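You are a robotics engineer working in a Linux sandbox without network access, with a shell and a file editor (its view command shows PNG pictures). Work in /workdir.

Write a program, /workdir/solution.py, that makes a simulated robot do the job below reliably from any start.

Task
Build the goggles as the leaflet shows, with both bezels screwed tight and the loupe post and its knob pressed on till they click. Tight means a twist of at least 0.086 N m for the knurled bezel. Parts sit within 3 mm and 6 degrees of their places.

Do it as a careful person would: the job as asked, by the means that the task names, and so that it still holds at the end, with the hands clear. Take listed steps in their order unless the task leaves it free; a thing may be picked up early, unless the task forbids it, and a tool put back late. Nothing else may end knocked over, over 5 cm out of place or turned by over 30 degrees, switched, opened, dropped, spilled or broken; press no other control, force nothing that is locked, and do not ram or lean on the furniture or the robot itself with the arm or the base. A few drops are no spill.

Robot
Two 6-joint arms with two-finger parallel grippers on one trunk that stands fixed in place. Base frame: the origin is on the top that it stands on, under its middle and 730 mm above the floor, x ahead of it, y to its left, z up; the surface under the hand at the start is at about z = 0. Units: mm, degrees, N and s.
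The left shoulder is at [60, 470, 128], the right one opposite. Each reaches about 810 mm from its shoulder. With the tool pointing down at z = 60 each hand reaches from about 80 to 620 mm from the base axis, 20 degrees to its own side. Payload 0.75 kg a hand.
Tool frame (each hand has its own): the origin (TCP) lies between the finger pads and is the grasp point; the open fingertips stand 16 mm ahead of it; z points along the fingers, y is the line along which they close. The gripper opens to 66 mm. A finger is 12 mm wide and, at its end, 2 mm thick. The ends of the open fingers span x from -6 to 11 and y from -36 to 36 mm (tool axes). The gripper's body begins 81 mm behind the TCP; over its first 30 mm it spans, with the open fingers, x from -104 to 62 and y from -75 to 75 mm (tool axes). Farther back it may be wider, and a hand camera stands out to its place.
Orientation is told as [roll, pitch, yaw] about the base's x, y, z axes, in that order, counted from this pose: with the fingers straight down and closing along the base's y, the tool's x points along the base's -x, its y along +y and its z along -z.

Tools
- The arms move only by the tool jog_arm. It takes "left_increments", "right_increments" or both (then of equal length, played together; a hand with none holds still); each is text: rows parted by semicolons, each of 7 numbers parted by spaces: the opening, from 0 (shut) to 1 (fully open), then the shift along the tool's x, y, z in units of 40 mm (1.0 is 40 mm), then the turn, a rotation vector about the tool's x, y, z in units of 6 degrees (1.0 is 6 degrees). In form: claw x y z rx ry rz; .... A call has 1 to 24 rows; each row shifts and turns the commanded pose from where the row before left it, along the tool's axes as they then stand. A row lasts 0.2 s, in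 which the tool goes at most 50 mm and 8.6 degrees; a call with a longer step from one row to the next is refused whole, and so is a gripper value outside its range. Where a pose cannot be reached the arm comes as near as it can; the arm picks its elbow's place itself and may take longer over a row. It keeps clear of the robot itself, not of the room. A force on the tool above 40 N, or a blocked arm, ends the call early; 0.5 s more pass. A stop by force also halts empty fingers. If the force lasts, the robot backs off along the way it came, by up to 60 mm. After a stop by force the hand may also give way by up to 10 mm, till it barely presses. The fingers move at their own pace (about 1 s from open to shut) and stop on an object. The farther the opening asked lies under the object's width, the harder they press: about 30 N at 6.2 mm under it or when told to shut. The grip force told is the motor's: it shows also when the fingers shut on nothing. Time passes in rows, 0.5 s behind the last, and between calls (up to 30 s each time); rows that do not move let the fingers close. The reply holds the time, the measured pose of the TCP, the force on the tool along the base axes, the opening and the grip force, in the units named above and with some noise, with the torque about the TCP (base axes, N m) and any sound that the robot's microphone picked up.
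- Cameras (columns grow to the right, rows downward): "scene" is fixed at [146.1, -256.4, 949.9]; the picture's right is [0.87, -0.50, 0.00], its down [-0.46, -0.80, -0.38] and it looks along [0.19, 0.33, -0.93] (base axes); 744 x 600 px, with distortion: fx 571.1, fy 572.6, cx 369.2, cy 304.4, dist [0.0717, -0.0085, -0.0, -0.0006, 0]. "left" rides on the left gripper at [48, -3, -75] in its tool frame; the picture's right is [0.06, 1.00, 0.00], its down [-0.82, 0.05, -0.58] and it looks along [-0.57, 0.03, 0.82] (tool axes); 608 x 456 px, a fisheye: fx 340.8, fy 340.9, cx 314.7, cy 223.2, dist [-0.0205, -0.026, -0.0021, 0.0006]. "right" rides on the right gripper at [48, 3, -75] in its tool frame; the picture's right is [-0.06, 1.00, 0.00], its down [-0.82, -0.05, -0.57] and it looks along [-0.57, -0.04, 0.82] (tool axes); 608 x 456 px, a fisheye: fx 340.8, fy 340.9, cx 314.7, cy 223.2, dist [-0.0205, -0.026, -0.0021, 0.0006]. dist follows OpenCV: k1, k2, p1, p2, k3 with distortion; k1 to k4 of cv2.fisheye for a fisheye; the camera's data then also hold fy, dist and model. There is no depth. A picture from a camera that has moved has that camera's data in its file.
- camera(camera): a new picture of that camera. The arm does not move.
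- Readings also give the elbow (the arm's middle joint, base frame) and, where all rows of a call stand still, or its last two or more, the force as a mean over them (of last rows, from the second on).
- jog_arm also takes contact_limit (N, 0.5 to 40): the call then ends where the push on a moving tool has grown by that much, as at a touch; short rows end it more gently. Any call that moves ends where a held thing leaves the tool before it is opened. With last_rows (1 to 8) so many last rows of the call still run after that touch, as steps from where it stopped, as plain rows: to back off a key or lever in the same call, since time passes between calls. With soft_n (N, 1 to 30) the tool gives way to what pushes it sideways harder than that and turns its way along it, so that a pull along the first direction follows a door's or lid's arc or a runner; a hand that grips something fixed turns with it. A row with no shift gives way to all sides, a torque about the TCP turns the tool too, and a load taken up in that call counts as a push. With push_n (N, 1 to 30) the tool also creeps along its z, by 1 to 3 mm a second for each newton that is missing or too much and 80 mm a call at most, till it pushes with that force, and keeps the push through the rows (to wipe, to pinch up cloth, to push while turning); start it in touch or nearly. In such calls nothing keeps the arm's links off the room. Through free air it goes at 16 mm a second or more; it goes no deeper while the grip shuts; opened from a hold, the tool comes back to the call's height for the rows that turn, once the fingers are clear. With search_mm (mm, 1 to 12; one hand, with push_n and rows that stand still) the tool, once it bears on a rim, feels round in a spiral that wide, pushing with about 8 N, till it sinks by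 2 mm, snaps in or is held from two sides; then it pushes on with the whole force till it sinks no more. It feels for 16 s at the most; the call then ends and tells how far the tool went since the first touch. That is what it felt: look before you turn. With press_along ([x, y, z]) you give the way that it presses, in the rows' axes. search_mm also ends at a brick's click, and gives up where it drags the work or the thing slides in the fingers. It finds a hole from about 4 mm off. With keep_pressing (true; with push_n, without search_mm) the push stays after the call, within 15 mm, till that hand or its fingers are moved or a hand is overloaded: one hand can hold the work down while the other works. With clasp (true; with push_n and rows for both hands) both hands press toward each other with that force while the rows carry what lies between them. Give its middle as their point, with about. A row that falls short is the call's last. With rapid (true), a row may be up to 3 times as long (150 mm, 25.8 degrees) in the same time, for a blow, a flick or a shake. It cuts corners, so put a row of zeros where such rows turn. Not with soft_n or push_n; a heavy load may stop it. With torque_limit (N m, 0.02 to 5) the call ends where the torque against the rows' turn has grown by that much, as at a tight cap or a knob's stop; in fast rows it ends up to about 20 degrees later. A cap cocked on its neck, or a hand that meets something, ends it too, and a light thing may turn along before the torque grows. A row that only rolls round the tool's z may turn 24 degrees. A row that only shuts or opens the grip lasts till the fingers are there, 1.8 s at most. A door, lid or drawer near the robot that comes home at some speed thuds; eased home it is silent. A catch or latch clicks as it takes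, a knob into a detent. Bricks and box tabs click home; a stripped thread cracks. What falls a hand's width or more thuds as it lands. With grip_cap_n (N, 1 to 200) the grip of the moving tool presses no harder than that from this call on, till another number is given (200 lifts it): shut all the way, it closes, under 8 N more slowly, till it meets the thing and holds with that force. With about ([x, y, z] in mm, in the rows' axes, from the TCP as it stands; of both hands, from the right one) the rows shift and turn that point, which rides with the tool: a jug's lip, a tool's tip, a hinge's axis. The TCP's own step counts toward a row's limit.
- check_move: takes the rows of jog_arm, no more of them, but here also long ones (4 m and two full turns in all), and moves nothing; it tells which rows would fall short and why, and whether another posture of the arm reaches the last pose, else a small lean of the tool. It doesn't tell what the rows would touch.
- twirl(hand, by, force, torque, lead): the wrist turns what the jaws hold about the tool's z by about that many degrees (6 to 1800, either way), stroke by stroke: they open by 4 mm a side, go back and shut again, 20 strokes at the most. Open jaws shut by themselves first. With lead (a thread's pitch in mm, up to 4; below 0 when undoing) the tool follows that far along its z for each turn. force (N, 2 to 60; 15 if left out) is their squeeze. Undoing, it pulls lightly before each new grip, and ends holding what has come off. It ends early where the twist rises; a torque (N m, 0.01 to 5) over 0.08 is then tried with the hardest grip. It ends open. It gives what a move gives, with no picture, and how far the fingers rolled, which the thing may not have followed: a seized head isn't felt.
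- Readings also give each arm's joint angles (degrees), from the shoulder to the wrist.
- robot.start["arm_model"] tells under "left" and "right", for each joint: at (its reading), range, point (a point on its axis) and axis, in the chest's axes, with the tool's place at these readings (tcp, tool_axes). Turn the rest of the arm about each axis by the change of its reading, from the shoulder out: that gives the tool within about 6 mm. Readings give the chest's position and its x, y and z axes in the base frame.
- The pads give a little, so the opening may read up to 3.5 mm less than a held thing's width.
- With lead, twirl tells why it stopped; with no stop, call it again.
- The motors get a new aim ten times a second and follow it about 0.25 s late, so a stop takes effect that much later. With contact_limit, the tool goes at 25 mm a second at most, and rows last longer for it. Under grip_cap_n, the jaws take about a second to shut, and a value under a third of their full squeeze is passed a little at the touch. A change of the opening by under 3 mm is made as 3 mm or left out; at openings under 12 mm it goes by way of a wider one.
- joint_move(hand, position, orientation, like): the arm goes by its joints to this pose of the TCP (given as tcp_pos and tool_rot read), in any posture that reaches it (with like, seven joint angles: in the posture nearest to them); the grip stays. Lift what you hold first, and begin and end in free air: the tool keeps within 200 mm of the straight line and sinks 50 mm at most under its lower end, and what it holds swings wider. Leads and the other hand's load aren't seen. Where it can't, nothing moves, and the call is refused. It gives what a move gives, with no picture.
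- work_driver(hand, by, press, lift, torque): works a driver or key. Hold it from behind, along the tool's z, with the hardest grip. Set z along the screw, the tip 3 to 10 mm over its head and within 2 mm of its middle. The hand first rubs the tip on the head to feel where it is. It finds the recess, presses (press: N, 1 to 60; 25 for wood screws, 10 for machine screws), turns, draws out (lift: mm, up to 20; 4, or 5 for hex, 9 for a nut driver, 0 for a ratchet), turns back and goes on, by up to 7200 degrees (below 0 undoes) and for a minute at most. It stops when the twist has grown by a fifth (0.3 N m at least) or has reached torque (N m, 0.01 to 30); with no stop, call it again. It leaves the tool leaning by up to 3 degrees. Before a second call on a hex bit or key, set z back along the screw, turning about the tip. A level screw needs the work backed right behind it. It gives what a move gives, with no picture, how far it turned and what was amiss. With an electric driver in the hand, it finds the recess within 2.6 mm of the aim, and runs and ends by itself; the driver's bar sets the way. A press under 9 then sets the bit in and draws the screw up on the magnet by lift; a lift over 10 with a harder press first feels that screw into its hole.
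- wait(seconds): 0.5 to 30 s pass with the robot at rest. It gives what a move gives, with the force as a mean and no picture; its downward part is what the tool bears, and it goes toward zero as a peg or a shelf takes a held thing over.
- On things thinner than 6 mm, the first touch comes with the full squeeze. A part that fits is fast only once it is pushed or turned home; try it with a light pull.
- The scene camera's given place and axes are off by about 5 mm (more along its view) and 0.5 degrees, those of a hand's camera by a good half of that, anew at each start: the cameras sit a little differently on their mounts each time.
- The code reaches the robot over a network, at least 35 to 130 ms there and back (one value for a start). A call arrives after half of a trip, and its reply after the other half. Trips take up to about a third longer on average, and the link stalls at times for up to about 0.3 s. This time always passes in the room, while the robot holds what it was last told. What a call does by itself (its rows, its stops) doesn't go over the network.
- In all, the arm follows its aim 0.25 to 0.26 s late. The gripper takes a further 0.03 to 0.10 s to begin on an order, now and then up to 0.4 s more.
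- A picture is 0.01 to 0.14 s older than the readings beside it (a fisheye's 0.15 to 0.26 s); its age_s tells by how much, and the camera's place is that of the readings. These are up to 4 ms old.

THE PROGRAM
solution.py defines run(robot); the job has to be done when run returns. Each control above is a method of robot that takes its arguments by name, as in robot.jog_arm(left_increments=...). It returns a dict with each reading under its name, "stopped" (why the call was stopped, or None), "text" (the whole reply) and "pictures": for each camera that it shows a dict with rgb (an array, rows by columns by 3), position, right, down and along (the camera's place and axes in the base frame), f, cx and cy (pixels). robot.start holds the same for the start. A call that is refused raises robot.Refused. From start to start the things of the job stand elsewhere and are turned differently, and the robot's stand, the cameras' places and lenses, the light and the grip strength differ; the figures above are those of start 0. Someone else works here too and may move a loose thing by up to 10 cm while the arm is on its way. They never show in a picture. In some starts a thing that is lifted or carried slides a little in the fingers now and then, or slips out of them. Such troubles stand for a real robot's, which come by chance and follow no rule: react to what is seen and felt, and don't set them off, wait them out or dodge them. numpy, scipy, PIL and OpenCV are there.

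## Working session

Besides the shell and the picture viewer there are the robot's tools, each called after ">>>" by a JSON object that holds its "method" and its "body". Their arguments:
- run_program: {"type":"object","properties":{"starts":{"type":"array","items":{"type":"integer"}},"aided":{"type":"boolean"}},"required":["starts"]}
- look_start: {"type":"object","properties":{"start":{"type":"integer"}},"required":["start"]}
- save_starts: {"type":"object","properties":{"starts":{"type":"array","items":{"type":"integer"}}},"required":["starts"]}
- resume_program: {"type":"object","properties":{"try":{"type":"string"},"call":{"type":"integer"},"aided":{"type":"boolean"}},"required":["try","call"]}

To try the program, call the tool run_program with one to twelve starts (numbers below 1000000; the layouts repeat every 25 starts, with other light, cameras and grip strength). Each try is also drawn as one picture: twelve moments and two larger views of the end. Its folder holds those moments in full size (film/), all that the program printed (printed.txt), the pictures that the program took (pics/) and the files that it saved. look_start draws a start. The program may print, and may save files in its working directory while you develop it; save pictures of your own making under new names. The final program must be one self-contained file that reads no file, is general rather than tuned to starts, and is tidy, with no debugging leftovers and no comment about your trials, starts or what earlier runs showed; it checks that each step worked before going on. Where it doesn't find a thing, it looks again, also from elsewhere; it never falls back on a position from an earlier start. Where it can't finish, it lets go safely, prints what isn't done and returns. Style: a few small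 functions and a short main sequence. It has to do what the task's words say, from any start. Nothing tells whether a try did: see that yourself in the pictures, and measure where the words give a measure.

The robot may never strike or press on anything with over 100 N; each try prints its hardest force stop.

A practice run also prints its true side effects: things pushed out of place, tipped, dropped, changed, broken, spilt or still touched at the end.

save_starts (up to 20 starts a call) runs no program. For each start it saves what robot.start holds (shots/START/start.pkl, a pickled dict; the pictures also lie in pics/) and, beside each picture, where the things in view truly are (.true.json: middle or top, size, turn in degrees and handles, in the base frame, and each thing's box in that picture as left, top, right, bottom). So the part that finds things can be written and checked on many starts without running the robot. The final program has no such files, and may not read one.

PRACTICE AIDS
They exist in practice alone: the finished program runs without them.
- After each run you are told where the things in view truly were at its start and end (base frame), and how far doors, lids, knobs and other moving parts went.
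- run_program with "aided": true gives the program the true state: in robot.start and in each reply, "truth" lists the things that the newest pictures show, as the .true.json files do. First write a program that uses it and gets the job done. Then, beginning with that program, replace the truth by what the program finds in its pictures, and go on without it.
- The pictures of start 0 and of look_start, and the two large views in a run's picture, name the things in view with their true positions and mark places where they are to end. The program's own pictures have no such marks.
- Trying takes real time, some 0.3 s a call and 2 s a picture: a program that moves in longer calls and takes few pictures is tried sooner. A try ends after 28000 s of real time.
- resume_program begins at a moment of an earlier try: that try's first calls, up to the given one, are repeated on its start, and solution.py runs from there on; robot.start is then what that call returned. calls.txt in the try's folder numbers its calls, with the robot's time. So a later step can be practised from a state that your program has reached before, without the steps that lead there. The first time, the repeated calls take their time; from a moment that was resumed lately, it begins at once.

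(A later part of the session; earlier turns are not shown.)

```bash
cd /workdir; cat src/70_plan.py src/75_handle.py
```

```text
# ---------------------------------------------------------------- choosing a grasp

LEAFLET_FOOT, LEAFLET_SLANT = 208, 0.7
EASY_TILTS, POST_TILTS, ALL_TILTS = (0, 7, 14, 20, 26), (-40, -45, -50), range(-180, 180, 10)


def room(points, obstacles):
    """The least distance from these points to upright cylinders; below 0 inside one."""
    x, y, radius, top = np.reshape(obstacles, (-1, 4)).T[:, :, None]
    beside, above = np.hypot(points[:, 0] - x, points[:, 1] - y) - radius, points[:, 2] - top
    return np.where((beside > 0) & (above > 0), np.hypot(beside, above), np.maximum(beside, above)).min(initial=np.inf)


def hand_points(opening):
    """Points on the fingers, on the camera and on the underside of the gripper's body."""
    fingers = [(x, side * (opening / 2 + y), 16 - h) for h in (0, 4, 8, 14, 22, 32, 45, 60) for side in (1, -1)
               for x in np.linspace(min(-4.4, -1.7 - 0.35 * h), max(11, 8.9 + 0.18 * h), 4) for y in (0, 2 + 0.43 * h)]
    return np.vstack([fingers, (65, -21, -63), (65, 21, -63), grid((83, 75, 0), 16.5) * (1.08, 1.15, 1) + (-21, 0, -81)])


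def tips_at(point, yaw, tilt=0, pad=None):
    """The tool's pose that has the finger tips at point, pad along its x: near their lower corner if they lean."""
    pad = 3.3 + 0.13 * tilt if pad is None else pad
    return up(hand_pose(point, yaw, tilt) @ shift(-pad, 0, -16), 0.025 * tilt)


def grasp(part, yaw, tilt):
    """The tool's pose in the part's frame; the fingers always close across the part's axis."""
    if tilt in EASY_TILTS:
        return tips_at(part.grip, yaw, tilt, 0.5 if part.shape is BEZEL else None)
    across, steep = abs(np.sin(np.radians([yaw, tilt])))
    height = 39 if part.shape is POST else 0.44 * part.shape.top + 4.7 * across * steep * part.loupe
    depth = np.interp(steep, (0.75, 1), (1, 4))
    return hand_pose((*part.grip[:2], height), yaw, tilt) @ shift(-3.3, 0, depth - 16)


def effort(bench, arm, tool, hand, obstacles):
    """How awkward a pose of the tool is: leaning, stretched, twisted or close to other things."""
    if lean(tool) < 120 or abs(tool[2, 1]) > 0.35:
        return np.inf
    points = place(tool, hand)
    sunk = (bench.floor(points) - points[:, 2]).max()
    clear = sunk < 1.5 and (place(inv(bench.board), points) @ (1, 0, -LEAFLET_SLANT)).max() < LEAFLET_FOOT
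    joints = arm.posture(up(tool, 45)) if clear and arm.posture(tool) is not None else None
    if joints is None:
        return np.inf
    excesses = [(40 - joints[2]) / 10, (1.5 - arm.agility(joints)) / 0.2, 2 * sunk, (6 - room(points, obstacles)) / 1.1]
    return np.square([(180 - lean(tool)) / 17, tool[2, 1] / 0.12, joints[5] / 80, *np.maximum(excesses, 0)]).sum()


def plan(bench, part, tilts, goals):
    """The easiest way to take the part and set it at one of the goals: the arm, its grasp and that goal."""
    obstacles, hand, known = bench.obstacles(part), hand_points(part.opening), {}

    def cost(arm, tool):
        key = arm, np.rint(tool * (100, 100, 100, 0.3)).astype(int).tobytes()
        if key not in known:
            known[key] = effort(bench, arm, tool, hand, obstacles)
        return known[key]

    holds = [grasp(part, yaw, tilt) for yaw in range(0, 360, 12) for tilt in tilts
             if not part.loupe or abs(tilt) <= 100 or abs(wrap(yaw, 180)) < 40]
    takes = [(cost(arm, part.mark.pose @ hold), arm, hold) for hold in holds
             if room(place(part.mark.pose @ hold, hand), obstacles) > -2 for arm in bench.arms]
    least, way = np.inf, None
    for taking, arm, hold in sorted(takes, key=lambda take: take[0]):
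        for goal in goals if taking < least else ():
            total = taking + cost(arm, goal @ hold)
            if total < least:
                least, way = total, (arm, hold, goal)
    return way


def plan_to_seat(bench, part):
    tilts = (0,) if part.shape is BEZEL else POST_TILTS if part.shape is POST and lean(part.mark.pose) > 45 else EASY_TILTS
    seat = up(bench.frame.mark.pose @ part.seat, part.depth + 2 if part.thin else 0)
    return plan(bench, part, tilts, [seat @ shift(rz=spin) for spin in range(0, 360, int(part.shape.period) or 12)])


def plan_to_rest(bench, part):
    """A way to lay the part on a clear place, so that it comes to stand upright if one grasp can do that.

    Else it is laid so that the next grasp has an easier job: in line with the right arm.
    """
    obstacles = bench.obstacles(part, stands=False)
    spots = [place(bench.board, (x, y, 0)) for x in (-85, 90) for y in (40, 0, 80, -40, 120)]
    spot = max(spots, key=lambda spot: min(room(spot[None], obstacles), 50))
    slants = () if part.shape is POST else (0, 12, 24) if part.shape is KNOB else (0, 12, 24, 36, 50, 70, 80)
    stages = [product(range(0, 360, 24), [slant], range(0, 360, 90 if part.loupe else 12) if slant else [0]) for slant in slants]
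    stages.append(product([bench.arms[1].bearing(spot) + 180], [90 if part.shape in (POST, KNOB) else 175], range(0, 360, 12)))
    for stage in stages:
        goals = [shift(*spot, rz=turn) @ shift(ry=slant) @ shift(rz=spin) @ pose(-part.shape.middle) for turn, slant, spin in stage]
        tilts = EASY_TILTS if slants and lean(part.mark.pose) < 35 else ALL_TILTS
        way = plan(bench, part, tilts, [grounded(part.shape, goal, BOARD_TOP) for goal in goals])
        if way:
            return way
    return None


def easiest(bench, arms, tools, opening, but):
    """The arm and the one of these poses of the tool that it takes with the least effort."""
    hand, obstacles = hand_points(opening), bench.obstacles(but)
    cost, arm, tool = min(((effort(bench, arm, tool, hand, obstacles), arm, tool) for arm in arms for tool in tools),
                          key=lambda way: way[0])
    if cost == np.inf:
        raise OutOfReach(f"the {but.name} is out of reach")
    return arm, tool


def way_out(bench, part):
    """The level step that leads the part into most open space, and up no edge."""
    start, obstacles = place(part.mark.pose, part.shape.middle), bench.obstacles(part)
    start[2] = bench.floor(start)

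    def openness(step):
        path = start + np.outer((0.4, 0.8, 1.2), step)
        climb = max(0, bench.floor(path[-1]) - start[2])
        return sum(min(room(point[None], obstacles), 60) for point in path) - 0.3 * norm(path[-1, :2] - MIDDLE) - 10 * climb

    return max(circle(0, 0, 45, 0), key=openness)
# ---------------------------------------------------------------- taking and placing a part

def pick(bench, arm, part, hold):
    """Takes the part and lifts it."""
    point = place(inv(hold), part.grip)
    over = place(part.mark.pose, part.shape.hull)[:, 2].max() - place(part.mark.pose, part.grip)[2]
    arm.grip(part.opening)
    bench.approach(arm, up(part.mark.pose @ hold, over + 22))
    above = up(bench.see(arm.look(), part) @ hold, min(over, 14) + 4)
    arm.glide(up(above, 2), 12)
    arm.settle(above, point, 1, 2, 4)
    found = bench.see(arm.look(), part, afresh=False)
    if over > 6:
        arm.glide(up(found @ hold, 3), 5)
    arm.settle(found @ hold, point, 0.8, *((0.6, 0.8) if part.thin or lean(hold) < 150 else (1.5, 1.5)))
    arm.grip(0)
    if not -4 < arm.width - part.width < 1.5:
        raise Trouble("it is not well between the fingers")
    arm.held, part.mark, part.snags = inv(arm.now()) @ found, None, 0
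    arm.rise(arm.now()[2, 3] + 25, 6)
    in_hand(arm.look(), part)


def in_hand(view, part):
    """Finds how the part lies in the hand; between the pads it can only turn, slide and pivot."""
    closing = view.arm.held[1, :3]
    pivot = shift(*part.grip, rz=np.degrees(np.arctan2(-closing[0], closing[1])))
    guess = view.arm.held @ pivot
    guess[1, 3] = 0
    sight, shape = [(view, inv(guess) @ view.arm.mount)], part.shape.at(inv(pivot))
    play, spread = 2.5 if part.width > 40 else 1, [1, 0.15, 0.05, 0.1, 0.1, 2 if shape.period else 0.1]
    found, score = track_turn(sight, shape, np.eye(4), 9, (play, 0, 0), spread)
    pivoted = [shift(ry=angle) @ shift(rz=heading(found)) for angle in (0, -6, 6)]
    slid, better = track(sight, shape, pivoted, (3, 0, 3), [3, 0.15, 2, 0.5, 5, 2], starts=3)
    if better > score + 0.06:
        found, score = slid, better
    if score < CLOSE_BY:
        raise Trouble("it does not show between the fingers")
    view.arm.held = guess @ found @ inv(pivot)


def carry(bench, arm, part, goal):
    """Carries the part to goal, no higher than the things on the way make it."""
    start, end, obstacles = arm.now(), goal @ inv(arm.held), np.array(bench.obstacles(part))
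    steep = min(lean(start), lean(end)) < 145
    sweep = 170 if steep else norm((part.shape.hull - part.grip)[:, :2], axis=1).max() + 30
    line = np.linspace(start[:2, 3], end[:2, 3], 40)
    near = norm(line[:, None] - obstacles[:, :2], axis=2).min(0) < obstacles[:, 2] + sweep
    hang = max(tool[2, 3] - place(tool @ arm.held, part.shape.hull)[:, 2].min() for tool in (start, end))
    height = max(obstacles[near, 3].max(initial=BOARD_TOP) + 15 + max(hang, 45 * steep), start[2, 3], end[2, 3])
    arm.rise(height, 15)
    arm.glide(arm.near(up(end, height - end[2, 3])), 20)
    arm.glide(end, 12)


def put_down(bench, arm, part, goal):
    carry(bench, arm, part, up(goal, 20))
    in_hand(arm.look(), part)
    arm.glide(up(goal, 5) @ inv(arm.held), 6)
    arm.settle(up(goal, 1) @ inv(arm.held), place(arm.held, part.grip), 0.8, 1.5, 1)
    arm.let_go()
    if lean(goal) < 1:
        bench.note(part, goal)
    else:
        part.lose(goal)


def aim(bench, arm, part, entry):
    """Holds the part just over its entry; gives the tool's pose at the entry."""
    carry(bench, arm, part, up(bench.frame.mark.pose @ entry, 18))
    view = arm.look()
    in_hand(view, part)
    cover = part.shape.at(inv(bench.frame.mark.pose) @ arm.now() @ arm.held)
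    goal = bench.see(view, bench.frame, cover) @ entry @ inv(arm.held)
    arm.glide(up(goal, 8), 6)
    return goal


def sink(arm, floor):
    """Pushes the TCP down to that height, harder where it sticks."""
    force = 3
    while force < 10 and arm.now()[2, 3] > floor:
        before = arm.now()[2, 3]
        arm.push(force)
        force += 3 * (before - arm.now()[2, 3] < 2.5)


def click(arm):
    """Presses ever harder till something snaps home."""
    arm.heard = ""
    for force in range(6, 31, 3):
        arm.push(force)
        if "snap" in arm.heard or "click" in arm.heard:
            arm.push(force, 4)
            return True
    return False


def enter(arm, part, goal, foot):
    """Lowers the part through its entry and pushes it on; tells whether it went in."""
    if arm.lower(goal, foot) or part.shape is KNOB:
        sink(arm, goal[2, 3] - part.depth + (2.5 if part.loupe else 4))
    entered = arm.now()[2, 3] < goal[2, 3] - 3.5
    part.fast = entered and part.shape is POST and lean(goal) > 150 and click(arm)
    arm.unload()
    return entered


def insert(bench, arm, part, seat):
    """Sets the part into its seat, feeling round if it misses; lenses and frets drop in from just over the rim."""
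    for aside in 0.6 * np.array([(0, 0), (0, 0), (1, 0), (0, 1), (-1, 0), (0, -1), (0, 0), (0, 0)]):
        goal = aim(bench, arm, part, shift(*aside, part.depth) @ seat)
        foot = place(arm.held, np.multiply(part.grip, (1, 1, 0)))
        if part.thin:
            arm.settle(up(goal, 3), foot, 0.45, 1.2, 1.8)
        if part.thin or enter(arm, part, goal, foot):
            bench.seat(part, seat)
            return arm.let_go()
        arm.rise(arm.now()[2, 3] + 18)
    raise Trouble("it does not go in")


def drag_clear(bench, part):
    """Draws a part that the fingers cannot take into the open, with the shut tips on or in its middle."""
    step, core = way_out(bench, part), part.shape.core()
    spot = place(part.mark.pose, core.middle) + 5 * unit(step) * (part.width > 40)
    spot[2] = place(part.mark.pose, core.hull)[:, 2].max() + 3
    arm, tool = easiest(bench, bench.arms, [tips_at(spot, yaw, tilt) for yaw in range(0, 360, 30) for tilt in (0, 15, 30)], 0, part)
    part.snags = 0
    part.lose(pose(step / 2) @ part.mark.pose)
    arm.grip(0)
    bench.approach(arm, up(tool, 12))
    arm.settle(tool, (3.3, 0, 16), 1, 1, 3)
    arm.push(3, 12)
    arm.slide(step, 3)
    arm.unload()
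    arm.rise(arm.now()[2, 3] + 30)


def bring(bench, part):
    """Takes a loose part to its seat, or else to a place from which that is easier; gives the arm."""
    direct = plan_to_seat(bench, part)
    way = direct or plan_to_rest(bench, part)
    bench.disturb_loupes()
    if not way or part.snags > 1:
        return drag_clear(bench, part)
    arm, hold, goal = way
    origin, arm.held = part.mark.pose, None
    try:
        pick(bench, arm, part, hold)
        if direct:
            insert(bench, arm, part, part.seat @ shift(rz=heading(inv(bench.frame.mark.pose @ part.seat) @ goal)))
        else:
            put_down(bench, arm, part, goal)
    except Trouble:
        if part.mark:
            part.snags += 1
            part.lose(part.mark.pose)
        elif arm.held is not None and arm.opening == 0:
            part.lose(arm.now() @ arm.held)
            arm.unload()
            if arm.holds():
                put_down(bench, arm, part, origin)
            elif part.width < 40 and part.miss(inv(bench.frame.mark.pose) @ arm.now() @ arm.held)[0] < 4:
                bench.seat(part, part.seat)         # it may have fallen into place, which the next look tells
        raise
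    return arm
```

```bash
cd /workdir; cat src/80_finish.py src/90_main.py; cat devrun.py drops.py stub.py tests.py
```

```text
# ---------------------------------------------------------------- checking and fastening a part

STROKE = 200


def inspect(bench, part, arm=None):
    """Looks at a seated part from two sides, and notes how it sits."""
    if arm is None:
        spot = place(bench.frame.mark.pose @ part.seat, np.multiply(part.grip, (1, 1, 0)) + (0, 0, part.shape.top + 25))
        spot[2] = max(spot[2], bench.frame.mark.pose[2, 3] + bench.frame.shape.top + 12)
        arm, tool = easiest(bench, bench.arms, [tips_at(spot, yaw, tilt) for yaw in range(0, 360, 30) for tilt in (0, 15)], WIDEST, bench.frame)
        bench.approach(arm, tool)
    arm.rise(bench.frame.mark.pose[2, 3] + max(bench.frame.shape.top + 28, part.entry + 45))
    arm.grip(WIDEST)
    views = [arm.look()]
    arm.roll(80 * arm.side * np.sign(arm.joints[5] + 0.01))
    views.append(arm.look())
    for view in views:
        frame = bench.see(view, bench.frame, part.shape.at(part.sits), afresh=view is views[0], shape=bench.built(part))
    found, score = seating(views, part, frame, bench.built(part))
    if score < CLOSE_BY or shows_through(sights(views), part.shape, frame @ found, bench.built(part), frame) > 0.5:
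        bench.seat(part, None)
        part.lose(frame @ part.seat)
        raise Trouble("it is not on its seat")
    bench.seat(part, found, checked=True)


def seating(views, part, frame, built):
    """The part's pose on the frame, and the score of that match."""
    pivot = pose(part.grip)
    shape, guess = part.shape.at(inv(pivot)), part.seat @ pivot
    play, slant = (2.5, 4) if part.width > 40 else (0.4, 1)
    spread, cover = [play, play, 3, slant, slant, 4], built.at(inv(guess))
    found, score = track(sights(views), shape, turns(shape, up(frame @ guess, 2)), (play, play, 3.5), spread, cover, starts=6)
    return inv(frame) @ found @ inv(pivot), score


def come_to(bench, tools, opening):
    """Brings a hand to the easiest of these poses of the tool (frame's axes); gives the arm."""
    frame = bench.frame.mark.pose
    arm, tool = easiest(bench, bench.arms, [frame @ tool for tool in tools], opening, bench.frame)
    arm.grip(opening)
    bench.approach(arm, up(tool, 30))
    tool = bench.see(arm.look(), bench.frame) @ inv(frame) @ tool
    arm.glide(up(tool, 6), 6)
    arm.settle(tool, (3.3, 0, 16), 0.4, 0.6, 0.6)
    return arm


def pinch(bench, spot, yaw, opening, width):
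    """Closes the fingers to width about a spot of the frame, which shifts what lies there to its middle."""
    arm = come_to(bench, [tips_at(spot, yaw + flip, tilt) for flip in (0, 180) for tilt in (0, 8, 16)], opening)
    arm.grip(width, 8)
    arm.grip(opening)
    return arm


def rake(bench, part, yaw):
    """Presses on the edge of a lens or fret that rides on the rim, which frees its low edge, and draws it inward."""
    spot = (*part.seat[:2, 3], RIM + part.shape.top + 4)
    arm = come_to(bench, [tips_at(spot, yaw + flip, tilt) for flip in (0, 180) for tilt in (0, 8, 16)], 45)
    arm.push(3)
    arm.opening = 36
    arm.push(3)
    arm.unload()
    return arm


def twist(bench, part, angle):
    """Turns a fret in its cup, with the finger tips resting on its rim."""
    spot = place(part.seat, (0, 0, part.shape.top + 2))
    arm = come_to(bench, [tips_at(spot, yaw, 0, 0.5) for yaw in range(0, 360, 30)], 40)
    arm.push(3)
    arm.roll(angle, 1, push_n=3)
    arm.unload()
    return arm


def straighten(bench, part):
    """Nudges a lens or a fret into its cup, and turns a fret or a loupe to its place."""
    for attempt in range(4):
        beside, height, slant, turn = part.miss()
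        if part.thin and (slant > 3.5 or height > 1.8 or beside > 1.1):
            x, y = (part.sits[:2, 3] - part.seat[:2, 3]) - 10 * part.sits[:2, 2]
            yaw = np.degrees(np.arctan2(y, x)) + 90
            if attempt % 2 == bool(part.shape.period):
                arm = rake(bench, part, yaw)
            else:
                arm = pinch(bench, (*part.seat[:2, 3], RIM + 1.5), yaw, 60, part.width - 1)
        elif abs(turn) < 2.5:
            return
        elif part.thin:
            arm = twist(bench, part, turn)
        else:
            bench.disturb_loupes()
            ring = 2 * part.shape.bodies[0][2][0][0]
            arm = pinch(bench, place(part.seat, (0, 0, 1.8)), heading(part.seat), WIDEST, ring - 1)
        inspect(bench, part, arm)


def pin_strap(bench, arm):
    """Holds the frame down by the strap's end on that arm's side, with the shut fingers leaning in."""
    tool = bench.frame.mark.pose @ tips_at((0, CUP_SPAN / 2 + 108 * arm.side, 0.5), -65 * arm.side, 40, 8.9)
    arm.grip(0)
    arm.reach(up(tool, 70) @ shift(z=-60))
    arm.glide(up(tool, 15))
    arm.settle(up(tool, 6), (8.9, 0, 16), 2, 3, 6)
    rest = arm.load
    for force in (7, 7, 9):
        arm.push(force, keep_pressing=True)
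        if arm.load - rest > 4 and (inv(tool) @ arm.now())[2, 3] > -3:
            return
    raise Trouble("the frame cannot be held down")


def brace(bench, arm, holder, hold):
    """Has the holder pin the frame while the arm waits over hold (frame's axes); gives hold as it lies then."""
    bench.approach(arm, up(bench.frame.mark.pose @ hold, 40))
    pin_strap(bench, holder)
    return bench.see(arm.look(), bench.frame) @ hold


def stroke(arm):
    """Turns the bezel on by one stroke; tells whether a rising twist has stopped that."""
    start, arm.opening = arm.joints[5], 0
    arm.roll(STROKE, 12, torque_limit=0.15, grip_cap_n=10)
    stopped, arm.opening = bool(arm.stopped), WIDEST
    arm.roll(0 if stopped else arm.side * (arm.joints[5] - start), grip_cap_n=200)
    return stopped


def withstands(arm, part):
    """Tells whether the bezel between the fingers stays put under a twist well over the one asked for."""
    arm.unload()
    arm.grip(0)
    twist, angle = arm.twist, arm.joints[5]
    arm.roll(3, 0.7)
    tight = arm.width > part.width - 3.5 and abs(arm.twist - twist) > 0.15 and abs(arm.joints[5] - angle) < 1.9
    arm.grip(WIDEST)
    return tight


def tighten(bench, part):
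    """Screws a bezel down while the other hand holds the frame."""
    frame, spot = bench.frame.mark.pose, place(part.seat, (0, 0, 2.5))
    arm, holder = bench.arms if spot[1] > CUP_SPAN / 2 else bench.arms[::-1]
    arm.grip(WIDEST)
    tool = brace(bench, arm, holder, tips_at(spot, arm.bearing(place(frame, spot)) - heading(frame) + STROKE / 2, 0, 0.5))
    arm.glide(up(tool, 18))
    arm.settle(up(tool, 17), (0.5, 0, 16), 1, 2, 4)
    arm.glide(up(tool, 2), 5)
    for _ in range(7):
        arm.settle(tool, (0.5, 0, 16), 1, 2, 3)
        if stroke(arm):
            part.fast = withstands(arm, part)
            break
    arm.rise(arm.now()[2, 3] + 35)
    holder.unload()
    holder.park()
    inspect(bench, part, arm)
    part.fast = part.fast and part.miss()[1] < 2.8


def press(bench, part):
    """Presses the post or the knob home with the finger tips, while the other hand keeps the frame from tipping."""
    frame, (holder, arm) = bench.frame.mark.pose, bench.arms
    spot = (*LUG, part.sits[2, 3] + (part.grip[2] if part.shape is POST else part.shape.top + 1))
    _, tool = easiest(bench, [arm], [frame @ tips_at(spot, yaw, tilt) for yaw in range(0, 360, 30) for tilt in (0, 10)], 24, bench.frame)
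    arm.grip(30)
    tool = brace(bench, arm, holder, inv(frame) @ tool)
    arm.glide(up(tool, 6), 8)
    arm.settle(tool, (3.3, 0, 16), 0.6, 1, 2.5)
    arm.grip(0)
    bench.disturb_loupes()
    part.fast = click(arm)
    arm.unload()
    if part.shape is KNOB:
        arm.rise(arm.now()[2, 3] + 15)
    arm.let_go()
    holder.unload()
    holder.park()
    inspect(bench, part, arm)
# ---------------------------------------------------------------- the job

ATTEMPTS = 12


def done(part):
    if not part.checked:
        return False
    beside, height, slant, turn = part.miss()
    if part.loupe:
        return abs(turn) < 3.5
    if part.thin:
        return beside < 1.5 and height < 2.5 and slant < 4 and abs(turn) < 4
    return part.fast and beside < 2.5 and height < 2.8


def install(bench, part):
    """Takes the part on from where it stands: finds it, seats it, looks at it and fastens it."""
    if not bench.frame.mark:
        locate(bench, bench.frame)
    if part.sits is None and not part.mark:
        locate(bench, part)
    arm = bring(bench, part) if part.sits is None else None
    if part.sits is not None:
        inspect(bench, part, arm)
        if part.thin or part.loupe:
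            straighten(bench, part)
        elif not part.fast:
            (tighten if part.shape is BEZEL else press)(bench, part)


def clear_hands(bench, park=False):
    for arm in bench.arms:
        try:
            arm.unload()
            arm.let_go()
            if park:
                arm.park()
        except Trouble as trouble:
            print(f"{arm.hand} hand: {trouble}")


def build(bench):
    """Works on the first part that is not done, till all are or one has used up its attempts."""
    attempts = Counter()
    while part := next((part for part in bench.parts if not done(part)), None):
        attempts[part] += 1
        if attempts[part] > ATTEMPTS:
            raise Failure(f"the {part.name} cannot be fitted")
        try:
            install(bench, part)
        except Trouble as trouble:
            print(f"{part.name}: {trouble}")
            clear_hands(bench)


def run(robot):
    bench = Bench(robot)
    try:
        bench.survey()
        build(bench)
    except Failure as failure:
        print(failure)
    clear_hands(bench, park=True)
    missing = [part.name for part in bench.parts if not done(part)]
    print("Not done: " + ", ".join(missing) if missing else "The goggles are built.")
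"""dev: runs lib.run with logging, crops and saved states"""
from dev import *
import re,traceback,copy
LOG=open('log.txt','a');SH=[];REC=[];G={}
def say(*a): print(G['r'].n,*[np.round(x,2) if isinstance(x,(float,np.floating)) else x for x in a],file=LOG,flush=True)
def show(v,items,text,half=45,at=(0,0,0)):
    C=v.camera();it=[(i[0],inv(C)@i[1],*i[2:]) for i in items];c=place(it[0][1],np.array(at,float))
    cv2.imwrite('c%04d_%s.jpg'%(v.n,text.split()[0]),np.hstack([label(overlay(v,it,c,half,320),'%d %s'%(v.n,text)),overlay(v,[],c,half,320)]))
def patch(owner,name):
    old=getattr(owner,name)
    def deco(f): setattr(owner,name,lambda *a,**k:f(old,*a,**k))
    return deco
@patch(lib,'track')
def _(old,*a,**k):
    G['track']=o=old(*a,**k);G['args']=a;return o
@patch(lib,'track_turn')
def _(old,*a,**k):
    G['track']=o=old(*a,**k);return o
@patch(Arm,'look')
def _(old,a):
    v=old(a);v.n=G['r'].n;return v
@patch(Arm,'take')
def _(old,a,reply):
    old(a,reply);a.reply={k:v for k,v in reply.items() if k.startswith(a.hand+'_')}
    if reply.get('stopped') or reply.get('heard') or 'reach' in reply.get('text',''): say('  !',a.hand,reply.get('stopped'),reply.get('heard'),[l for l in reply['text'].split('\n') if 'reach' in l])
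def rec(kind,part,v,T,s): REC.append(dict(kind=kind,name=part.name,n=v.n,hand=v.arm.hand,mount=v.arm.mount,camera=v.camera(),width=v.width,seen=inv(v.camera())@T,score=s,sits={p.name:p.sits for p in G['b'].parts},held=G.get('held')))
@patch(Bench,'see')
def _(old,b,v,part,cover=None,afresh=True,shape=None):
    was=part.mark.pose
    try: T=old(b,v,part,cover,afresh,shape)
    finally:
        F,s=G['track'];show(v,[(shape or part.shape,F,cover)],'see %s %.2f'%(part.name,s),90 if part is b.frame else 45,(0,39,25) if part is b.frame else np.multiply(part.grip,.6))
        if not part.mark: say(' LOST',part.name,s)
    say(' see',part.name,s,'moved',gap(was,T),'own',gap(T,F)[:5]);rec('see',part,v,T,s);return T
@patch(lib,'in_hand')
def _(old,v,part):
    held=v.arm.held
    try: old(v,part)
    finally: s=G['track'][1]
    H=v.arm.held
    g=pose(part.grip);say(' inhand',s,'w',v.width,gap(held@g,H@g),'at',place(H,part.grip));T=v.arm.tool(v.joints)@H
    show(v,[(part.shape,T)],'held %s %.2f'%(part.name,s),45,np.multiply(part.grip,.6));rec('held',part,v,T,s);G['held']=(part.name,v.n,inv(v.camera())@T)
@patch(Arm,'settle')
def _(old,a,goal,P,*tol):
    n=G['r'].n
    try: old(a,goal,P,*tol)
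    finally: say('  settle',G['r'].n-n,place(a.now(),P)-place(goal,P),'ang',gap(goal,a.now())[3:],'F',a.load)
@patch(Arm,'lower')
def _(old,a,goal,P):
    n=G['r'].n;o=old(a,goal,P);say('  lower',o,G['r'].n-n,place(a.now(),P)-place(goal,P),'ang',gap(goal,a.now())[3:],'F',a.load);return o
@patch(Arm,'push')
def _(old,a,force,*r,**k):
    z=a.now()[:3,3];old(a,force,*r,**k);say('  push',force,'went',a.now()[:3,3]-z,'F',a.load)
@patch(lib,'plan')
def _(old,b,part,tilts,goals):
    t=time.time();w=old(b,part,tilts,goals)
    say(' plan',part.name,'lean %.0f>%.0f'%(lean(part.mark.pose),lean(goals[0])),w and (w[0].hand,'hold %.0f'%(180-lean(w[1])),[told(T@w[1]) for T in (part.mark.pose,w[2])]),'%.0fs'%(time.time()-t));return w
def told(T): return 'yaw %.0f tilt %.0f side %.0f'%(np.degrees(np.arctan2(-T[0,1],T[1,1])),-np.degrees(np.arcsin(T[2,0])),np.degrees(np.arcsin(T[2,1])))
@patch(lib,'inspect')
def _(old,b,part,arm=None):
    old(b,part,arm);T,s=G['track'];say(' INSPECT',part.name,s,'thru',G['thru'],np.array(part.miss()),gap(part.seat@pose(part.grip),part.sits@pose(part.grip))[:5])
    for v,_ in G['args'][0]:
        S=T@inv(pose(part.grip));show(v,[(part.shape,S)],'sits %s %.2f'%(part.name,s),45,np.multiply(part.grip,.6));rec('sits',part,v,S,s)
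@patch(lib,'pinch')
def _(old,b,*a):
    say(' PINCH',*a);return old(b,*a)
@patch(lib,'twist')
def _(old,b,part,a):
    say(' TWIST',a);return old(b,part,a)
@patch(lib,'stroke')
def _(old,a):
    o=old(a);say('  stroke',o);return o
@patch(Arm,'roll')
def _(old,a,angle,*r,**k):
    j,t=a.joints[5],a.twist;old(a,angle,*r,**k)
    if a.opening==0: say('  roll',angle,'went',a.joints[5]-j,'Mz',t,a.twist,'w',a.width,'F',a.load)
@patch(lib,'locate')
def _(old,b,part):
    say(' LOCATE',part.name,part.lost_at);old(b,part);T=part.mark.pose if part.mark else b.frame.mark.pose@part.sits
    say('  found',place(T,part.shape.middle),lean(T),'loose' if part.mark else 'CAUGHT',G['r'].truth(part))
@patch(lib,'close_views')
def _(old,*a):
    G['views']=o=old(*a);return o
@patch(lib,'rake')
def _(old,b,part,yaw):
    say(' RAKE',yaw);return old(b,part,yaw)
@patch(lib,'drag_clear')
def _(old,b,part):
    say(' DRAG',part.name,way_out(b,part));return old(b,part)
@patch(Arm,'slide')
def _(old,a,step,force):
    z=a.now()[:3,3];old(a,step,force);say('  slide',step,'went',a.now()[:3,3]-z,'F',a.load)
@patch(lib,'study')
def _(old,b,part,spot):
    t=time.time();w,tr=old(b,part,spot);views=G['views'];F=tr[0][0].camera()@tr[0][1] if tr else pose(spot)
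    say('  study',spot,'->',w,place(F,part.shape.middle),lean(F),'%.0fs'%(time.time()-t))
    for v in views[:2]: show(v,[(part.shape,F)],'study %s %.2f'%(part.name,w),60,part.shape.middle)
    return w,tr
@patch(Bench,'search')
def _(old,b,part,views,doubt,levels=None):
    w,tr=old(b,part,views,doubt,levels)
    if 'b' in G: say('  search',w,tr and place(tr[0][0].camera()@tr[0][1],part.shape.middle))
    return w,tr
@patch(lib,'shows_through')
def _(old,*a):
    G['thru']=o=old(*a);return o
@patch(Bench,'survey')
def _(old,b):
    old(b);say('survey',*['%s %s'%(p.name[:7],p.mark and np.rint(p.mark.pose[:3,3]).astype(int)) for p in (b.frame,*b.parts)]);say(*[a.errors[6:12] for a in b.arms])
@patch(lib,'clear_hands')
def _(old,b,park=False):
    if not park: say('TROUBLE',traceback.format_exc().strip().split('\n')[-1])
    old(b,park)
def start_no(): return int(re.search(r'start(\d+)',os.getcwd()).group(1))
def save(b,name):
    r=G['r']
    for arm in b.arms: arm.robot=None
    pickle.dump((b,r.n),open(name,'wb'))
    for arm in b.arms: arm.robot=r
class Stop(Exception): pass
@patch(lib,'install')
def _(old,b,part):
    G['b']=b;k=b.parts.index(part)
    if k>G.get('last',99): raise Stop
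    save(b,'state%04d.pkl'%G['r'].n)
    say('==',k,part.name,'t=%.0f'%(time.time()-G['t0']));old(b,part);say('DONE' if done(part) else 'not done',part.name)
def restore(robot,resume,call):
    b,n=pickle.load(open('/workdir/runs/%s/state%04d.pkl'%(resume,call),'rb'));G['r']=r=Rec(robot,n);G['b']=b
    for p,q in zip(b.parts,leaflet()): p.shape,p.tints,p.seat,p.entry,p.grip,p.width=q.shape,q.tints,q.seat,q.entry,q.grip,q.width
    b.frame.shape=b.built()
    for a in b.arms: a.robot=r
    return b
def run(robot,resume=None,call=0,last=99,main=None):
    G.clear();G.update(t0=time.time(),last=last)
    if resume:
        b=restore(robot,resume,call);r=G['r'];b.survey=lambda:(delattr(b,'survey'),setattr(lib,'Bench',Bench));lib.Bench=lambda robot:b
    else: G['r']=r=Rec(robot)
    n0=r.n
    if main: lib.Bench=Bench
    try: (main or lib.run)(r)
    except Stop: pass
    finally:
        lib.Bench=Bench;say('END t=%.0f'%(time.time()-G['t0']));pickle.dump((REC,{n0+i+1:x[2]['pictures'][x[1]['camera']] for i,x in enumerate(r.log) if x[0]=='camera'}),open('rec.pkl','wb'))
        pickle.dump([(k,kw,{a:b for a,b in x.items() if a!='pictures'}) for k,kw,x in r.log],open('moves.pkl','wb'))
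"""dev: lets each chosen part fall once, at a random moment of its way"""
from devrun import *
D={}
@patch(lib,'bring')
def _(old,b,part):
    k=b.parts.index(part)
    if k in D['todo'] and part.mark and lean(part.mark.pose)<30: D['todo'].remove(k);D['at']=D['rng'].choice([1,2,2,2,3,3,4]);D['n']=0
    try: return old(b,part)
    finally: D['at']=None
@patch(Arm,'call')
def _(old,a,name,**k):
    key=a.hand+'_increments'
    if D.get('at') and name=='jog_arm' and a.opening==0 and a.held is not None and a.width>2:
        rows=k[key].split('; ');way=sum(40*norm(np.array(r.split()[1:4],float)) for r in rows)
        across=abs(a.told(a.order)[:2,3]-a.now()[:2,3]).max()>30;D['n']+=way>5 and (D['n']!=1 or across)
        if way>5 and D['n']==D['at']:
            i=D['rng'].integers(max(1,len(rows)-1));D['at']=None
            k[key]='; '.join(rows[:i+1]+['%.4f '%min(1,(a.width+7)/66)+r.split(' ',1)[1] for r in (rows+['0 0 0 0 0 0 0']*2)[i+1:i+3]])
            old(a,name,**k);a.unload();say('DROP phase',D['n'],'at',a.now()[:3,3]);a.width=0
            a.grip(0) if D['n']==2 else None
            a.width=0;a.holds=lambda:delattr(a,'holds');raise Trouble('dropped')
    old(a,name,**k)
def setup(parts): D.update(todo=set(parts),rng=np.random.default_rng(start_no()),at=None)
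import sys
sys.path.insert(0,'/workdir')
import devrun,drops
def run(robot):
    n=devrun.start_no()
    drops.setup([k for k in range(10) if (k+n)%2==0] if n>=2000 else [])
    devrun.run(robot)
"""dev: special trials"""
from devrun import *
import devrun
def start(r):
    b=Bench(r);b.survey();G['b']=b;return b
def relocate(r):
    b=start(r)
    for p in b.parts:
        T=p.mark.pose;p.lose(T);lib.locate(b,p);say('RELOCATED',p.name,gap(T,p.mark.pose))
def drags(r):
    b=start(r)
    for k in (0,3,4,5,7,8,9):
        p=b.parts[k];T=p.mark.pose
        try: lib.drag_clear(b,p)
        except Trouble as t: say('TROUBLE',t);lib.clear_hands(b,True)
        lib.locate(b,p);say('DRAGGED',p.name,p.mark.pose[:3,3]-T[:3,3],lean(p.mark.pose))
def offsets():
    rng=np.random.default_rng(start_no())
    @patch(lib,'insert')
    def _(old,b,arm,part,seat):
        a=rng.uniform(0,6.3);d=rng.uniform(2,4.5)*np.array([np.cos(a),np.sin(a)]);say(' OFFSET',d)
        old(b,arm,part,shift(*d)@seat)
def wedge(items):
    def main(r):
        b=start(r)
        for k,(x,y),stay in items:
            p=b.parts[k];goal=b.frame.mark.pose@shift(x,y,38)
            try:
                arm,hold,goal=lib.plan(b,p,EASY_TILTS,[goal@shift(rz=a)@pose(-p.shape.core().middle*(1,1,0)) for a in range(0,360,12)])
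                lib.pick(b,arm,p,hold);lib.carry(b,arm,p,goal);arm.let_go();p.lose(goal)
                lib.locate(b,p);T=p.mark.pose
                w=lib.plan_to_seat(b,p);say('WEDGED',p.name,place(inv(b.frame.mark.pose)@T,p.shape.core().middle),lean(T),w and room(place(T@w[1],hand_points(p.opening)),b.obstacles(p)))
                for _ in range(2):
                    T=p.mark.pose;lib.drag_clear(b,p);lib.locate(b,p);say('DRAGGED',p.name,place(p.mark.pose,p.shape.core().middle)-place(T,p.shape.core().middle),lean(p.mark.pose))
            except Trouble as t: say('TROUBLE',t);lib.clear_hands(b,True)
    return main
```

```bash
cd /workdir; cat src/30_vision.py src/40_world.py; cat t17.py
```

```text
# ---------------------------------------------------------------- fitting shapes to pictures

SIGHT = 400


def finger_lines(width):
    """Each finger's far edge, tip and outer edge, in the tool's frame."""
    corners = np.array([(-17.8, 4.37, -29.8), (-1.67, 0, 16.1), (8.93, 0, 16.1), (8.23, 1.72, 16.1), (14.24, 14.78, -13.9)])
    return [(corners[[i, i + 1]] + (0, width / 2, 0)) * (1, side, 1) for side in (1, -1) for i in (0, 1, 3)]


class View:
    """A hand camera's picture with the arm's readings at that moment."""

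    def __init__(self, picture, arm, joints, width):
        self.arm, self.joints, self.width = arm, joints, width
        self.focal = np.array([picture["f"], picture["fy"]])
        self.middle = np.array([picture["cx"], picture["cy"]])
        self.distortion = np.r_[np.array(picture["dist"])[::-1], 1]
        self.rgb = cv2.GaussianBlur(picture["rgb"].astype(np.float32), (0, 0), 0.8)
        light = 2 * cv2.GaussianBlur(self.rgb.mean(2), (0, 0), 8)[..., None] + 50
        self.slopes = [cv2.Sobel(self.rgb, cv2.CV_32F, *order, ksize=1) / light for order in ((1, 0), (0, 1))]
        self.strengths = None

    def camera(self):
        return self.arm.camera(self.joints)

    def pixels(self, points):
        """Where points, given in the camera's frame, lie in the picture."""
        off_axis = np.hypot(points[..., 0], points[..., 1]) + 1e-9
        angle = np.minimum(np.arctan2(off_axis, points[..., 2]), 1.3)
        bent = angle * np.polyval(self.distortion, angle * angle) / off_axis
        return points[..., :2] * bent[..., None] * self.focal + self.middle

    def frames(self, points):
        pixels = self.pixels(points)
        inside = ((pixels > 5) & (pixels < np.array(self.rgb.shape[1::-1]) - 6)).all(-1)
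        return inside & (norm(pixels - self.middle, axis=-1) < 0.98 * self.focal[0])

    def shows(self, points):
        """Which points lie in the picture and clear of the fingers."""
        free = self.frames(points)
        lines = place(inv(self.arm.mount), np.array(finger_lines(self.width)))
        for finger in (lines[:3], lines[3:]):
            sides = unit(np.cross(finger[:, 0], finger[:, 1]))
            sides *= np.sign(sides @ finger.mean((0, 1)))[:, None]
            free &= (unit(points) @ sides.T).min(-1) < -0.006
        return free

    def normals(self, points, tangents):
        along = unit(self.pixels(points + 0.1 * tangents) - self.pixels(points))
        return np.c_[-along[:, 1], along[:, 0]]

    def nearest_edges(self, pixels, normals, reach):
        """How far along each normal the likeliest edge lies, and how clear it is."""
        half = max(3, int(2.5 * reach)) + 1
        steps = np.arange(-half, half + 0.1, 0.5)
        path = (pixels[:, None] + steps[:, None] * normals[:, None]).astype(np.float32)
        gx, gy = (cv2.remap(slope, path, None, cv2.INTER_CUBIC) for slope in self.slopes)
        nx, ny = normals.T[:, :, None, None]
        across, along = norm(gx * nx + gy * ny, axis=-1), norm(gy * nx - gx * ny, axis=-1)
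        before, here, after = across[:, :-2], across[:, 1:-1], across[:, 2:]
        peak = (here > before) & (here >= after) & (here > 1.5 * along[:, 1:-1])
        offsets = steps[1:-1] + 0.25 * peak * (before - after) / np.minimum(before - 2 * here + after, -1e-9)
        weights = peak * clarity(here) * np.exp(-0.5 * (offsets / reach) ** 2)
        best = np.arange(len(pixels)), weights.argmax(1)
        return offsets[best], weights[best]

    def edge_strength(self, pixels, normals):
        """How clear an edge with each normal lies within a pixel of these places."""
        if self.strengths is None:
            angles = np.arange(8) * np.pi / 8
            across = [norm(self.slopes[0] * np.cos(a) + self.slopes[1] * np.sin(a), axis=-1) for a in angles]
            self.strengths = np.array([
                cv2.dilate(np.uint8(255 * clarity(across[k]) * (across[k] > 2 * across[k - 4]) * ridge(across[k], a)),
                           np.ones((3, 3))) for k, a in enumerate(angles)])
        kind = np.rint(np.arctan2(normals[:, 1], normals[:, 0]) * 8 / np.pi).astype(int) % 8
        column, row = np.moveaxis(np.clip(pixels + 0.5, 0, np.array(self.rgb.shape[1::-1]) - 1).astype(int), -1, 0)
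        return self.strengths[kind, row, column] / 255

    def colours(self, points):
        """The logarithms of red and of blue over green at those points that show."""
        column, row = np.rint(self.pixels(points[self.shows(points)])).astype(int).T
        logs = np.log(self.rgb[row, column] + 10)
        return logs[:, [0, 2]] - logs[:, [1]]

    def contrast(self):
        """How much each pixel differs in colour or brightness from its wider surroundings, from 0 to 1."""
        small = np.uint8(cv2.resize(self.rgb, None, fx=0.25, fy=0.25, interpolation=cv2.INTER_AREA))
        ground = cv2.resize(cv2.medianBlur(small, 35), self.rgb.shape[1::-1])
        logs = np.log((self.rgb + 10) / (ground + 10.0))
        return np.minimum(np.ptp(logs, axis=2) / 0.3 + abs(logs.mean(2)) / 1.5, 1)


def clarity(slope):
    return slope ** 2 / (slope ** 2 + 0.04 ** 2)


def ridge(image, angle):
    """Where image is no lower than its two neighbours in that direction."""
    step = np.rint([np.sin(angle), np.cos(angle)]).astype(int)
    return (image >= np.roll(image, step, (0, 1))) & (image >= np.roll(image, -step, (0, 1)))


def outline(view, shape, seen, cover):
    """The shape's edge points that show, in its own and the camera's frame, and their normals."""
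    eye = inv(seen)[:3, 3]
    points, tangents = shape.edges(eye)
    spots = place(seen, points)
    keep = view.shows(spots) if shape.bodies else view.frames(spots)
    if cover:
        keep &= ~cover.hides(points, eye)
    return points[keep], spots[keep], view.normals(spots[keep], tangents[keep] @ seen[:3, :3].T)


def match(view, shape, seen, reach, cover=None):
    """Compares the shape at the pose seen (camera's frame) with the picture's edges.

    Gives the information on the pose, the pull on it, and the weight of each edge point.
    """
    points, spots, normals = outline(view, shape, seen, cover)
    if len(points) < 10:
        return np.zeros((6, 6)), np.zeros(6), np.zeros(0)
    pixels = view.pixels(spots)
    offsets, weights = view.nearest_edges(pixels, normals, reach)
    slope = np.stack([((view.pixels(spots + 0.01 * axis) - pixels) * normals).sum(1) * 100
                      for axis in seen[:3, :3].T], 1)
    slope = np.c_[slope, np.radians(np.cross(points, slope))]
    weighted = slope.T * weights * 300 / (len(points) + 50)
    return weighted @ slope, weighted @ offsets, weights


def shows_through(sights, shape, found, behind, where):
    """How clearly those edges of the shape behind (at the pose where) show that the shape found should hide."""
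    weights = []
    for view, camera in sights:
        points, spots, normals = outline(view, behind, inv(camera) @ where, None)
        hidden = shape.hides(place(inv(found) @ where, points), place(inv(found), camera[:3, 3]))
        if hidden.any():
            weights.extend(view.nearest_edges(view.pixels(spots[hidden]), normals[hidden], 1)[1])
    return np.sum(weights) / (len(weights) + 30 * len(sights))


def fit(sights, shape, guess, spread, cover=None, reaches=(3, 2, 1.5, 1, 1)):
    """The pose near guess that suits all sights (view, camera pose), and a score from 0 to 1."""
    found, prior = guess, np.diag(1 / np.square(spread, dtype=float))
    for reach in reaches:
        matches = [match(view, shape, inv(camera) @ found, reach, cover) for view, camera in sights]
        information, pull = (sum(m[k] for m in matches) for k in (0, 1))
        found = found @ shift(*np.linalg.solve(information + prior, pull + prior @ gap(found, guess)))
    weights = np.concatenate([m[2] for m in matches])
    return found, weights.sum() / (len(weights) + 10)


def rate(view, shape, seen, moves, cover=None):
    """Rough scores of the shape at the pose seen, shifted by each move along its own axes."""
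    _, spots, normals = outline(view, shape, seen, cover)
    scores, best = np.zeros(len(moves)), np.arange(len(moves))
    for count in (25, 120):
        every = len(spots) // count + 1
        pixels = view.pixels(np.float32(spots[::every] + (moves[best] @ seen[:3, :3].T)[:, None]))
        scores[best] = view.edge_strength(pixels, normals[::every]).sum(1) / (len(spots[::every]) + 10)
        best = np.argsort(-scores)[:100]
    return scores


def grid(half, step):
    """Points spaced by step that reach half, one number for each axis, to both sides."""
    return np.stack(np.meshgrid(*(np.arange(-(h // step), h // step + 1) * step for h in half)), -1).reshape(-1, 3)


def track(sights, shape, guesses, half, spread, cover=None, starts=1):
    """The shape's pose within about half (the sights' x, y, z) of one of the guesses, and its score."""
    moves = grid(half, norm(guesses[0][:3, 3] - sights[0][1][:3, 3]) / 190)
    peaks = []
    for guess in guesses:
        scores = np.mean([rate(view, shape, inv(camera) @ guess, moves @ guess[:3, :3], cover) for view, camera in sights], 0)
        scores -= 0.02 * norm(moves, axis=1) / (max(half) + 1)
        for _ in range(starts):
            best = scores.argmax()
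            peaks.append((scores[best], pose(moves[best]) @ guess))
            scores[norm(moves - moves[best], axis=1) < 1.5] = 0
    peaks.sort(key=lambda peak: -peak[0])
    return max((fit(sights, shape, start, spread, cover) for _, start in peaks[:starts]), key=lambda result: result[1])


def track_turn(sights, shape, guess, limit, half, spread, cover=None, starts=1):
    """Like track, for a shape that may have turned by up to limit; of two like matches, the lesser turn wins."""
    angles = range(-limit, limit + 1, 3) if shape.period else [0]
    tracks = [track(sights, shape, [guess @ shift(rz=angle)], half, spread, cover, starts) for angle in angles]
    return max(tracks, key=lambda result: result[1] - 0.006 * abs(gap(guess, result[0])[5]))


def turns(shape, guess):
    """All the ways that the shape may be turned at that place."""
    return [guess @ shift(rz=angle) for angle in np.arange(0, shape.period or 1, 4)]


def scan(view, shape, centre, half, count):
    """The likeliest places of the upright shape within half (x, y) of centre."""
    to_camera, peaks = inv(view.camera()), []
    for tile in centre + grid((half[0] + 20, half[1] + 20, 0), 44):
        seen = to_camera @ pose(tile)
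        if norm(seen[:3, 3]) < SIGHT and view.frames(seen[:3, 3]):
            moves = grid((23, 23, 0), norm(seen[:3, 3]) / 190)
            scores = rate(view, shape, seen, moves)
            peaks.append((scores.max(), tile + moves[scores.argmax()]))
    return [pose(spot) for spot in distinct([peak for peak in peaks if peak[0] > 0.25], count)]


def distinct(rated, count, apart=10, points=np.asarray):
    """The best of these (score, place) whose points lie apart."""
    spots = []
    for _, spot in sorted(rated, key=lambda item: -item[0]):
        if len(spots) < count and all(norm(points(spot) - points(other)) > apart for other in spots):
            spots.append(spot)
    return spots
# ---------------------------------------------------------------- the arms' true geometry

JOINTS = [0, 1, 3, 4, 5, 6]
DOWN = np.diag([-1.0, 1, -1])
ERROR_SPREAD = np.r_[5, 5, 2, 0.3, 0.4, 0.3, 1, 0.7, 0.7, 2.5, 2.5, 2.5, [0.6] * 3, [0.3] * 3]


def twists(axes, points):
    """How a degree about each axis moves the base's origin, and turns it."""
    return np.c_[np.radians(np.cross(points, axes)), axes]


def free_twists(frame):
    return np.vstack([np.c_[frame[:3, :3].T, np.zeros((3, 3))], twists(frame[:3, :3].T, frame[:3, 3])])


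def effect(moves, frame):
    """What these twists do to a pose, in its own axes: one column for each."""
    shifts = moves[:, :3] + np.radians(np.cross(moves[:, 3:], frame[:3, 3]))
    return np.vstack([frame[:3, :3].T @ shifts.T, frame[:3, :3].T @ moves[:, 3:].T])


class Linkage:
    """An arm's geometry, with the errors of its foot, its joints and its flange."""

    def __init__(self, start, hand):
        model = start["arm_model"][hand]
        chest = pose(start["chest position"], np.transpose(start["chest axes"]))
        self.hand, self.side = hand, 1 if hand == "left" else -1
        self.axes = unit(np.array(model["axis"])[JOINTS] @ chest[:3, :3].T)
        self.points = place(chest, np.array(model["point"])[JOINTS])
        self.home, self.limits = np.array(model["at"])[JOINTS], np.array(model["range"])[JOINTS]
        self.home_tool = chest @ pose(model["tcp"], Rotation.from_matrix(np.transpose(model["tool_axes"])).as_matrix())
        self.errors = np.zeros(18)
        along = unit(np.array([-0.572, 0.033 * self.side, 0.82]))
        down = unit(np.cross(along, (0.06 * self.side, 1, 0)))
        self.mount = pose((47.5, -3 * self.side, -75.3), np.c_[np.cross(down, along), down, along])

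    def chain(self, joints, errors):
        """The tool's pose, and the twists of the foot, the joints and the flange."""
        foot = link = shift(*errors[:6])
        axes, points = [], []
        for axis, point, angle in zip(self.axes, self.points, joints - self.home + errors[6:12]):
            axes.append(link[:3, :3] @ axis)
            points.append(place(link, point))
            link = link @ pose(point) @ shift(0, 0, 0, *axis * angle) @ pose(-point)
        tool = link @ self.home_tool @ shift(*errors[12:])
        return tool, np.vstack([free_twists(foot), twists(np.array(axes), np.array(points)), free_twists(tool)])

    def tool(self, joints):
        return self.chain(joints, self.errors)[0]

    def camera(self, joints):
        return self.tool(joints) @ self.mount

    def told(self, joints):
        """The tool's pose as the robot's readings and orders have it."""
        return self.chain(joints, np.zeros(18))[0]

    def solve(self, goal, joints, errors=None):
        """Joint angles near these that bring the tool to goal, or None."""
        for _ in range(30):
            tool, moves = self.chain(joints, self.errors if errors is None else errors)
            miss = gap(tool, goal)
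            if norm(miss) < 0.005:
                return joints
            step = np.linalg.lstsq(effect(moves[6:12], tool), miss, rcond=1e-4)[0]
            joints = joints + step / max(1, abs(step).max() / 25)
        return None

    def read(self, reply):
        """The joint angles of a reply, refined by its finer reading of the tool's pose."""
        turn = Rotation.from_euler("xyz", reply[self.hand + "_tool_rot"], degrees=True).as_matrix()
        coarse = np.array(reply[self.hand + "_joint angles"])[JOINTS]
        fine = self.solve(pose(reply[self.hand + "_tcp_pos"], turn @ DOWN), coarse, np.zeros(18))
        return coarse if fine is None else fine

    def find_mount(self, views):
        """Finds the camera's true place on the hand from the fingers' edges."""
        fingers, nominal = Shape(lines=finger_lines(views[0].width)), self.mount
        found, score = track([(view, nominal) for view in views], fingers, [np.eye(4)], (9, 9, 9), [5, 5, 5, 1, 1, 1], starts=6)
        self.mount = inv(found) @ nominal
        return score


class Landmark:
    """A thing's pose for as long as nobody touches it, with what is known of it beforehand."""

    def __init__(self, guess, spread):
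        self.pose = self.guess = guess
        self.spread, self.sightings = np.array(spread, float), []

    def add(self, view, shape, seen, cover=None):
        """Notes where the view alone, free of all that was known, has the thing (camera's frame)."""
        information, pull, _ = match(view, shape, seen, 1, cover)
        seen = seen @ shift(*np.linalg.solve(information + 0.01 * np.eye(6), pull))
        blur = np.diag([0.25, 0.25, 0.25, 0.15, 0.15, 0.15]) ** 2
        self.sightings.append((view.arm, view.joints, seen, inv(inv(information + 1e-6 * np.eye(6)) + blur)))


def calibrate(arms, landmarks, rounds=3):
    """Adjusts the arms' errors and the landmarks' poses till all sightings agree."""
    size = 18 * len(arms) + 6 * len(landmarks)
    for _ in range(rounds):
        spread = np.r_[np.tile(ERROR_SPREAD, len(arms)), np.ravel([mark.spread for mark in landmarks])]
        normal = np.diag(spread ** -2)
        pull = normal @ np.concatenate([-arm.errors for arm in arms] + [gap(m.pose, m.guess) for m in landmarks])
        for number, mark in enumerate(landmarks):
            for arm, joints, seen, information in mark.sightings:
                tool, moves = arm.chain(joints, arm.errors)
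                miss = gap(mark.pose, tool @ arm.mount @ seen)
                slope = np.c_[-effect(moves, mark.pose), np.eye(6)]
                index = np.r_[18 * arms.index(arm) + np.arange(18), size - 6 * (len(landmarks) - number) + np.arange(6)]
                weighted = slope.T @ information / np.sqrt(1 + miss @ information @ miss / 10)
                normal[np.ix_(index, index)] += weighted @ slope
                pull[index] += weighted @ miss
        step = np.linalg.solve(normal, pull)
        for arm, change in zip(arms, step[:18 * len(arms)].reshape(-1, 18)):
            arm.errors = arm.errors + change
        for mark, change in zip(landmarks, step[18 * len(arms):].reshape(-1, 6)):
            mark.pose = mark.pose @ shift(*change)
from dev import *
b,_=pickle.load(open('runs/043_start2006/state1424.pkl','rb'))
for p,q in zip(b.parts,leaflet()): p.shape=q.shape
b.frame.shape=b.built()
spot=place(b.board,(-85,40,0));br=b.arms[1].bearing(spot);print(spot,br,b.arms[0].bearing(spot))
def cost(p,w):
    if not w: return None
    a,h,g=w;H=hand_points(p.opening);O=b.obstacles(p);return a.hand,'%.0f>%.0f'%(lean(p.mark.pose),lean(g)),'hand %.0f %.0f'%(180-lean(p.mark.pose@h),180-lean(g@h)),'cost %.0f %.0f'%(effort(b,a,p.mark.pose@h,H,O),effort(b,a,g@h,H,O)),'ringup' if g[2,0]<-.3 else 'hubup' if g[2,0]>.3 else ''
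p=b.parts[8]
for turn in range(0,360,30):
    p.mark=Landmark(grounded(p.shape,shift(*spot,rz=br+turn)@shift(ry=172)@shift(rz=180)@pose(-p.shape.middle),9),LOOSE)
    t=time.time();print(turn,cost(p,plan_to_rest(b,p)),'%.0fs'%(time.time()-t),flush=True)
```

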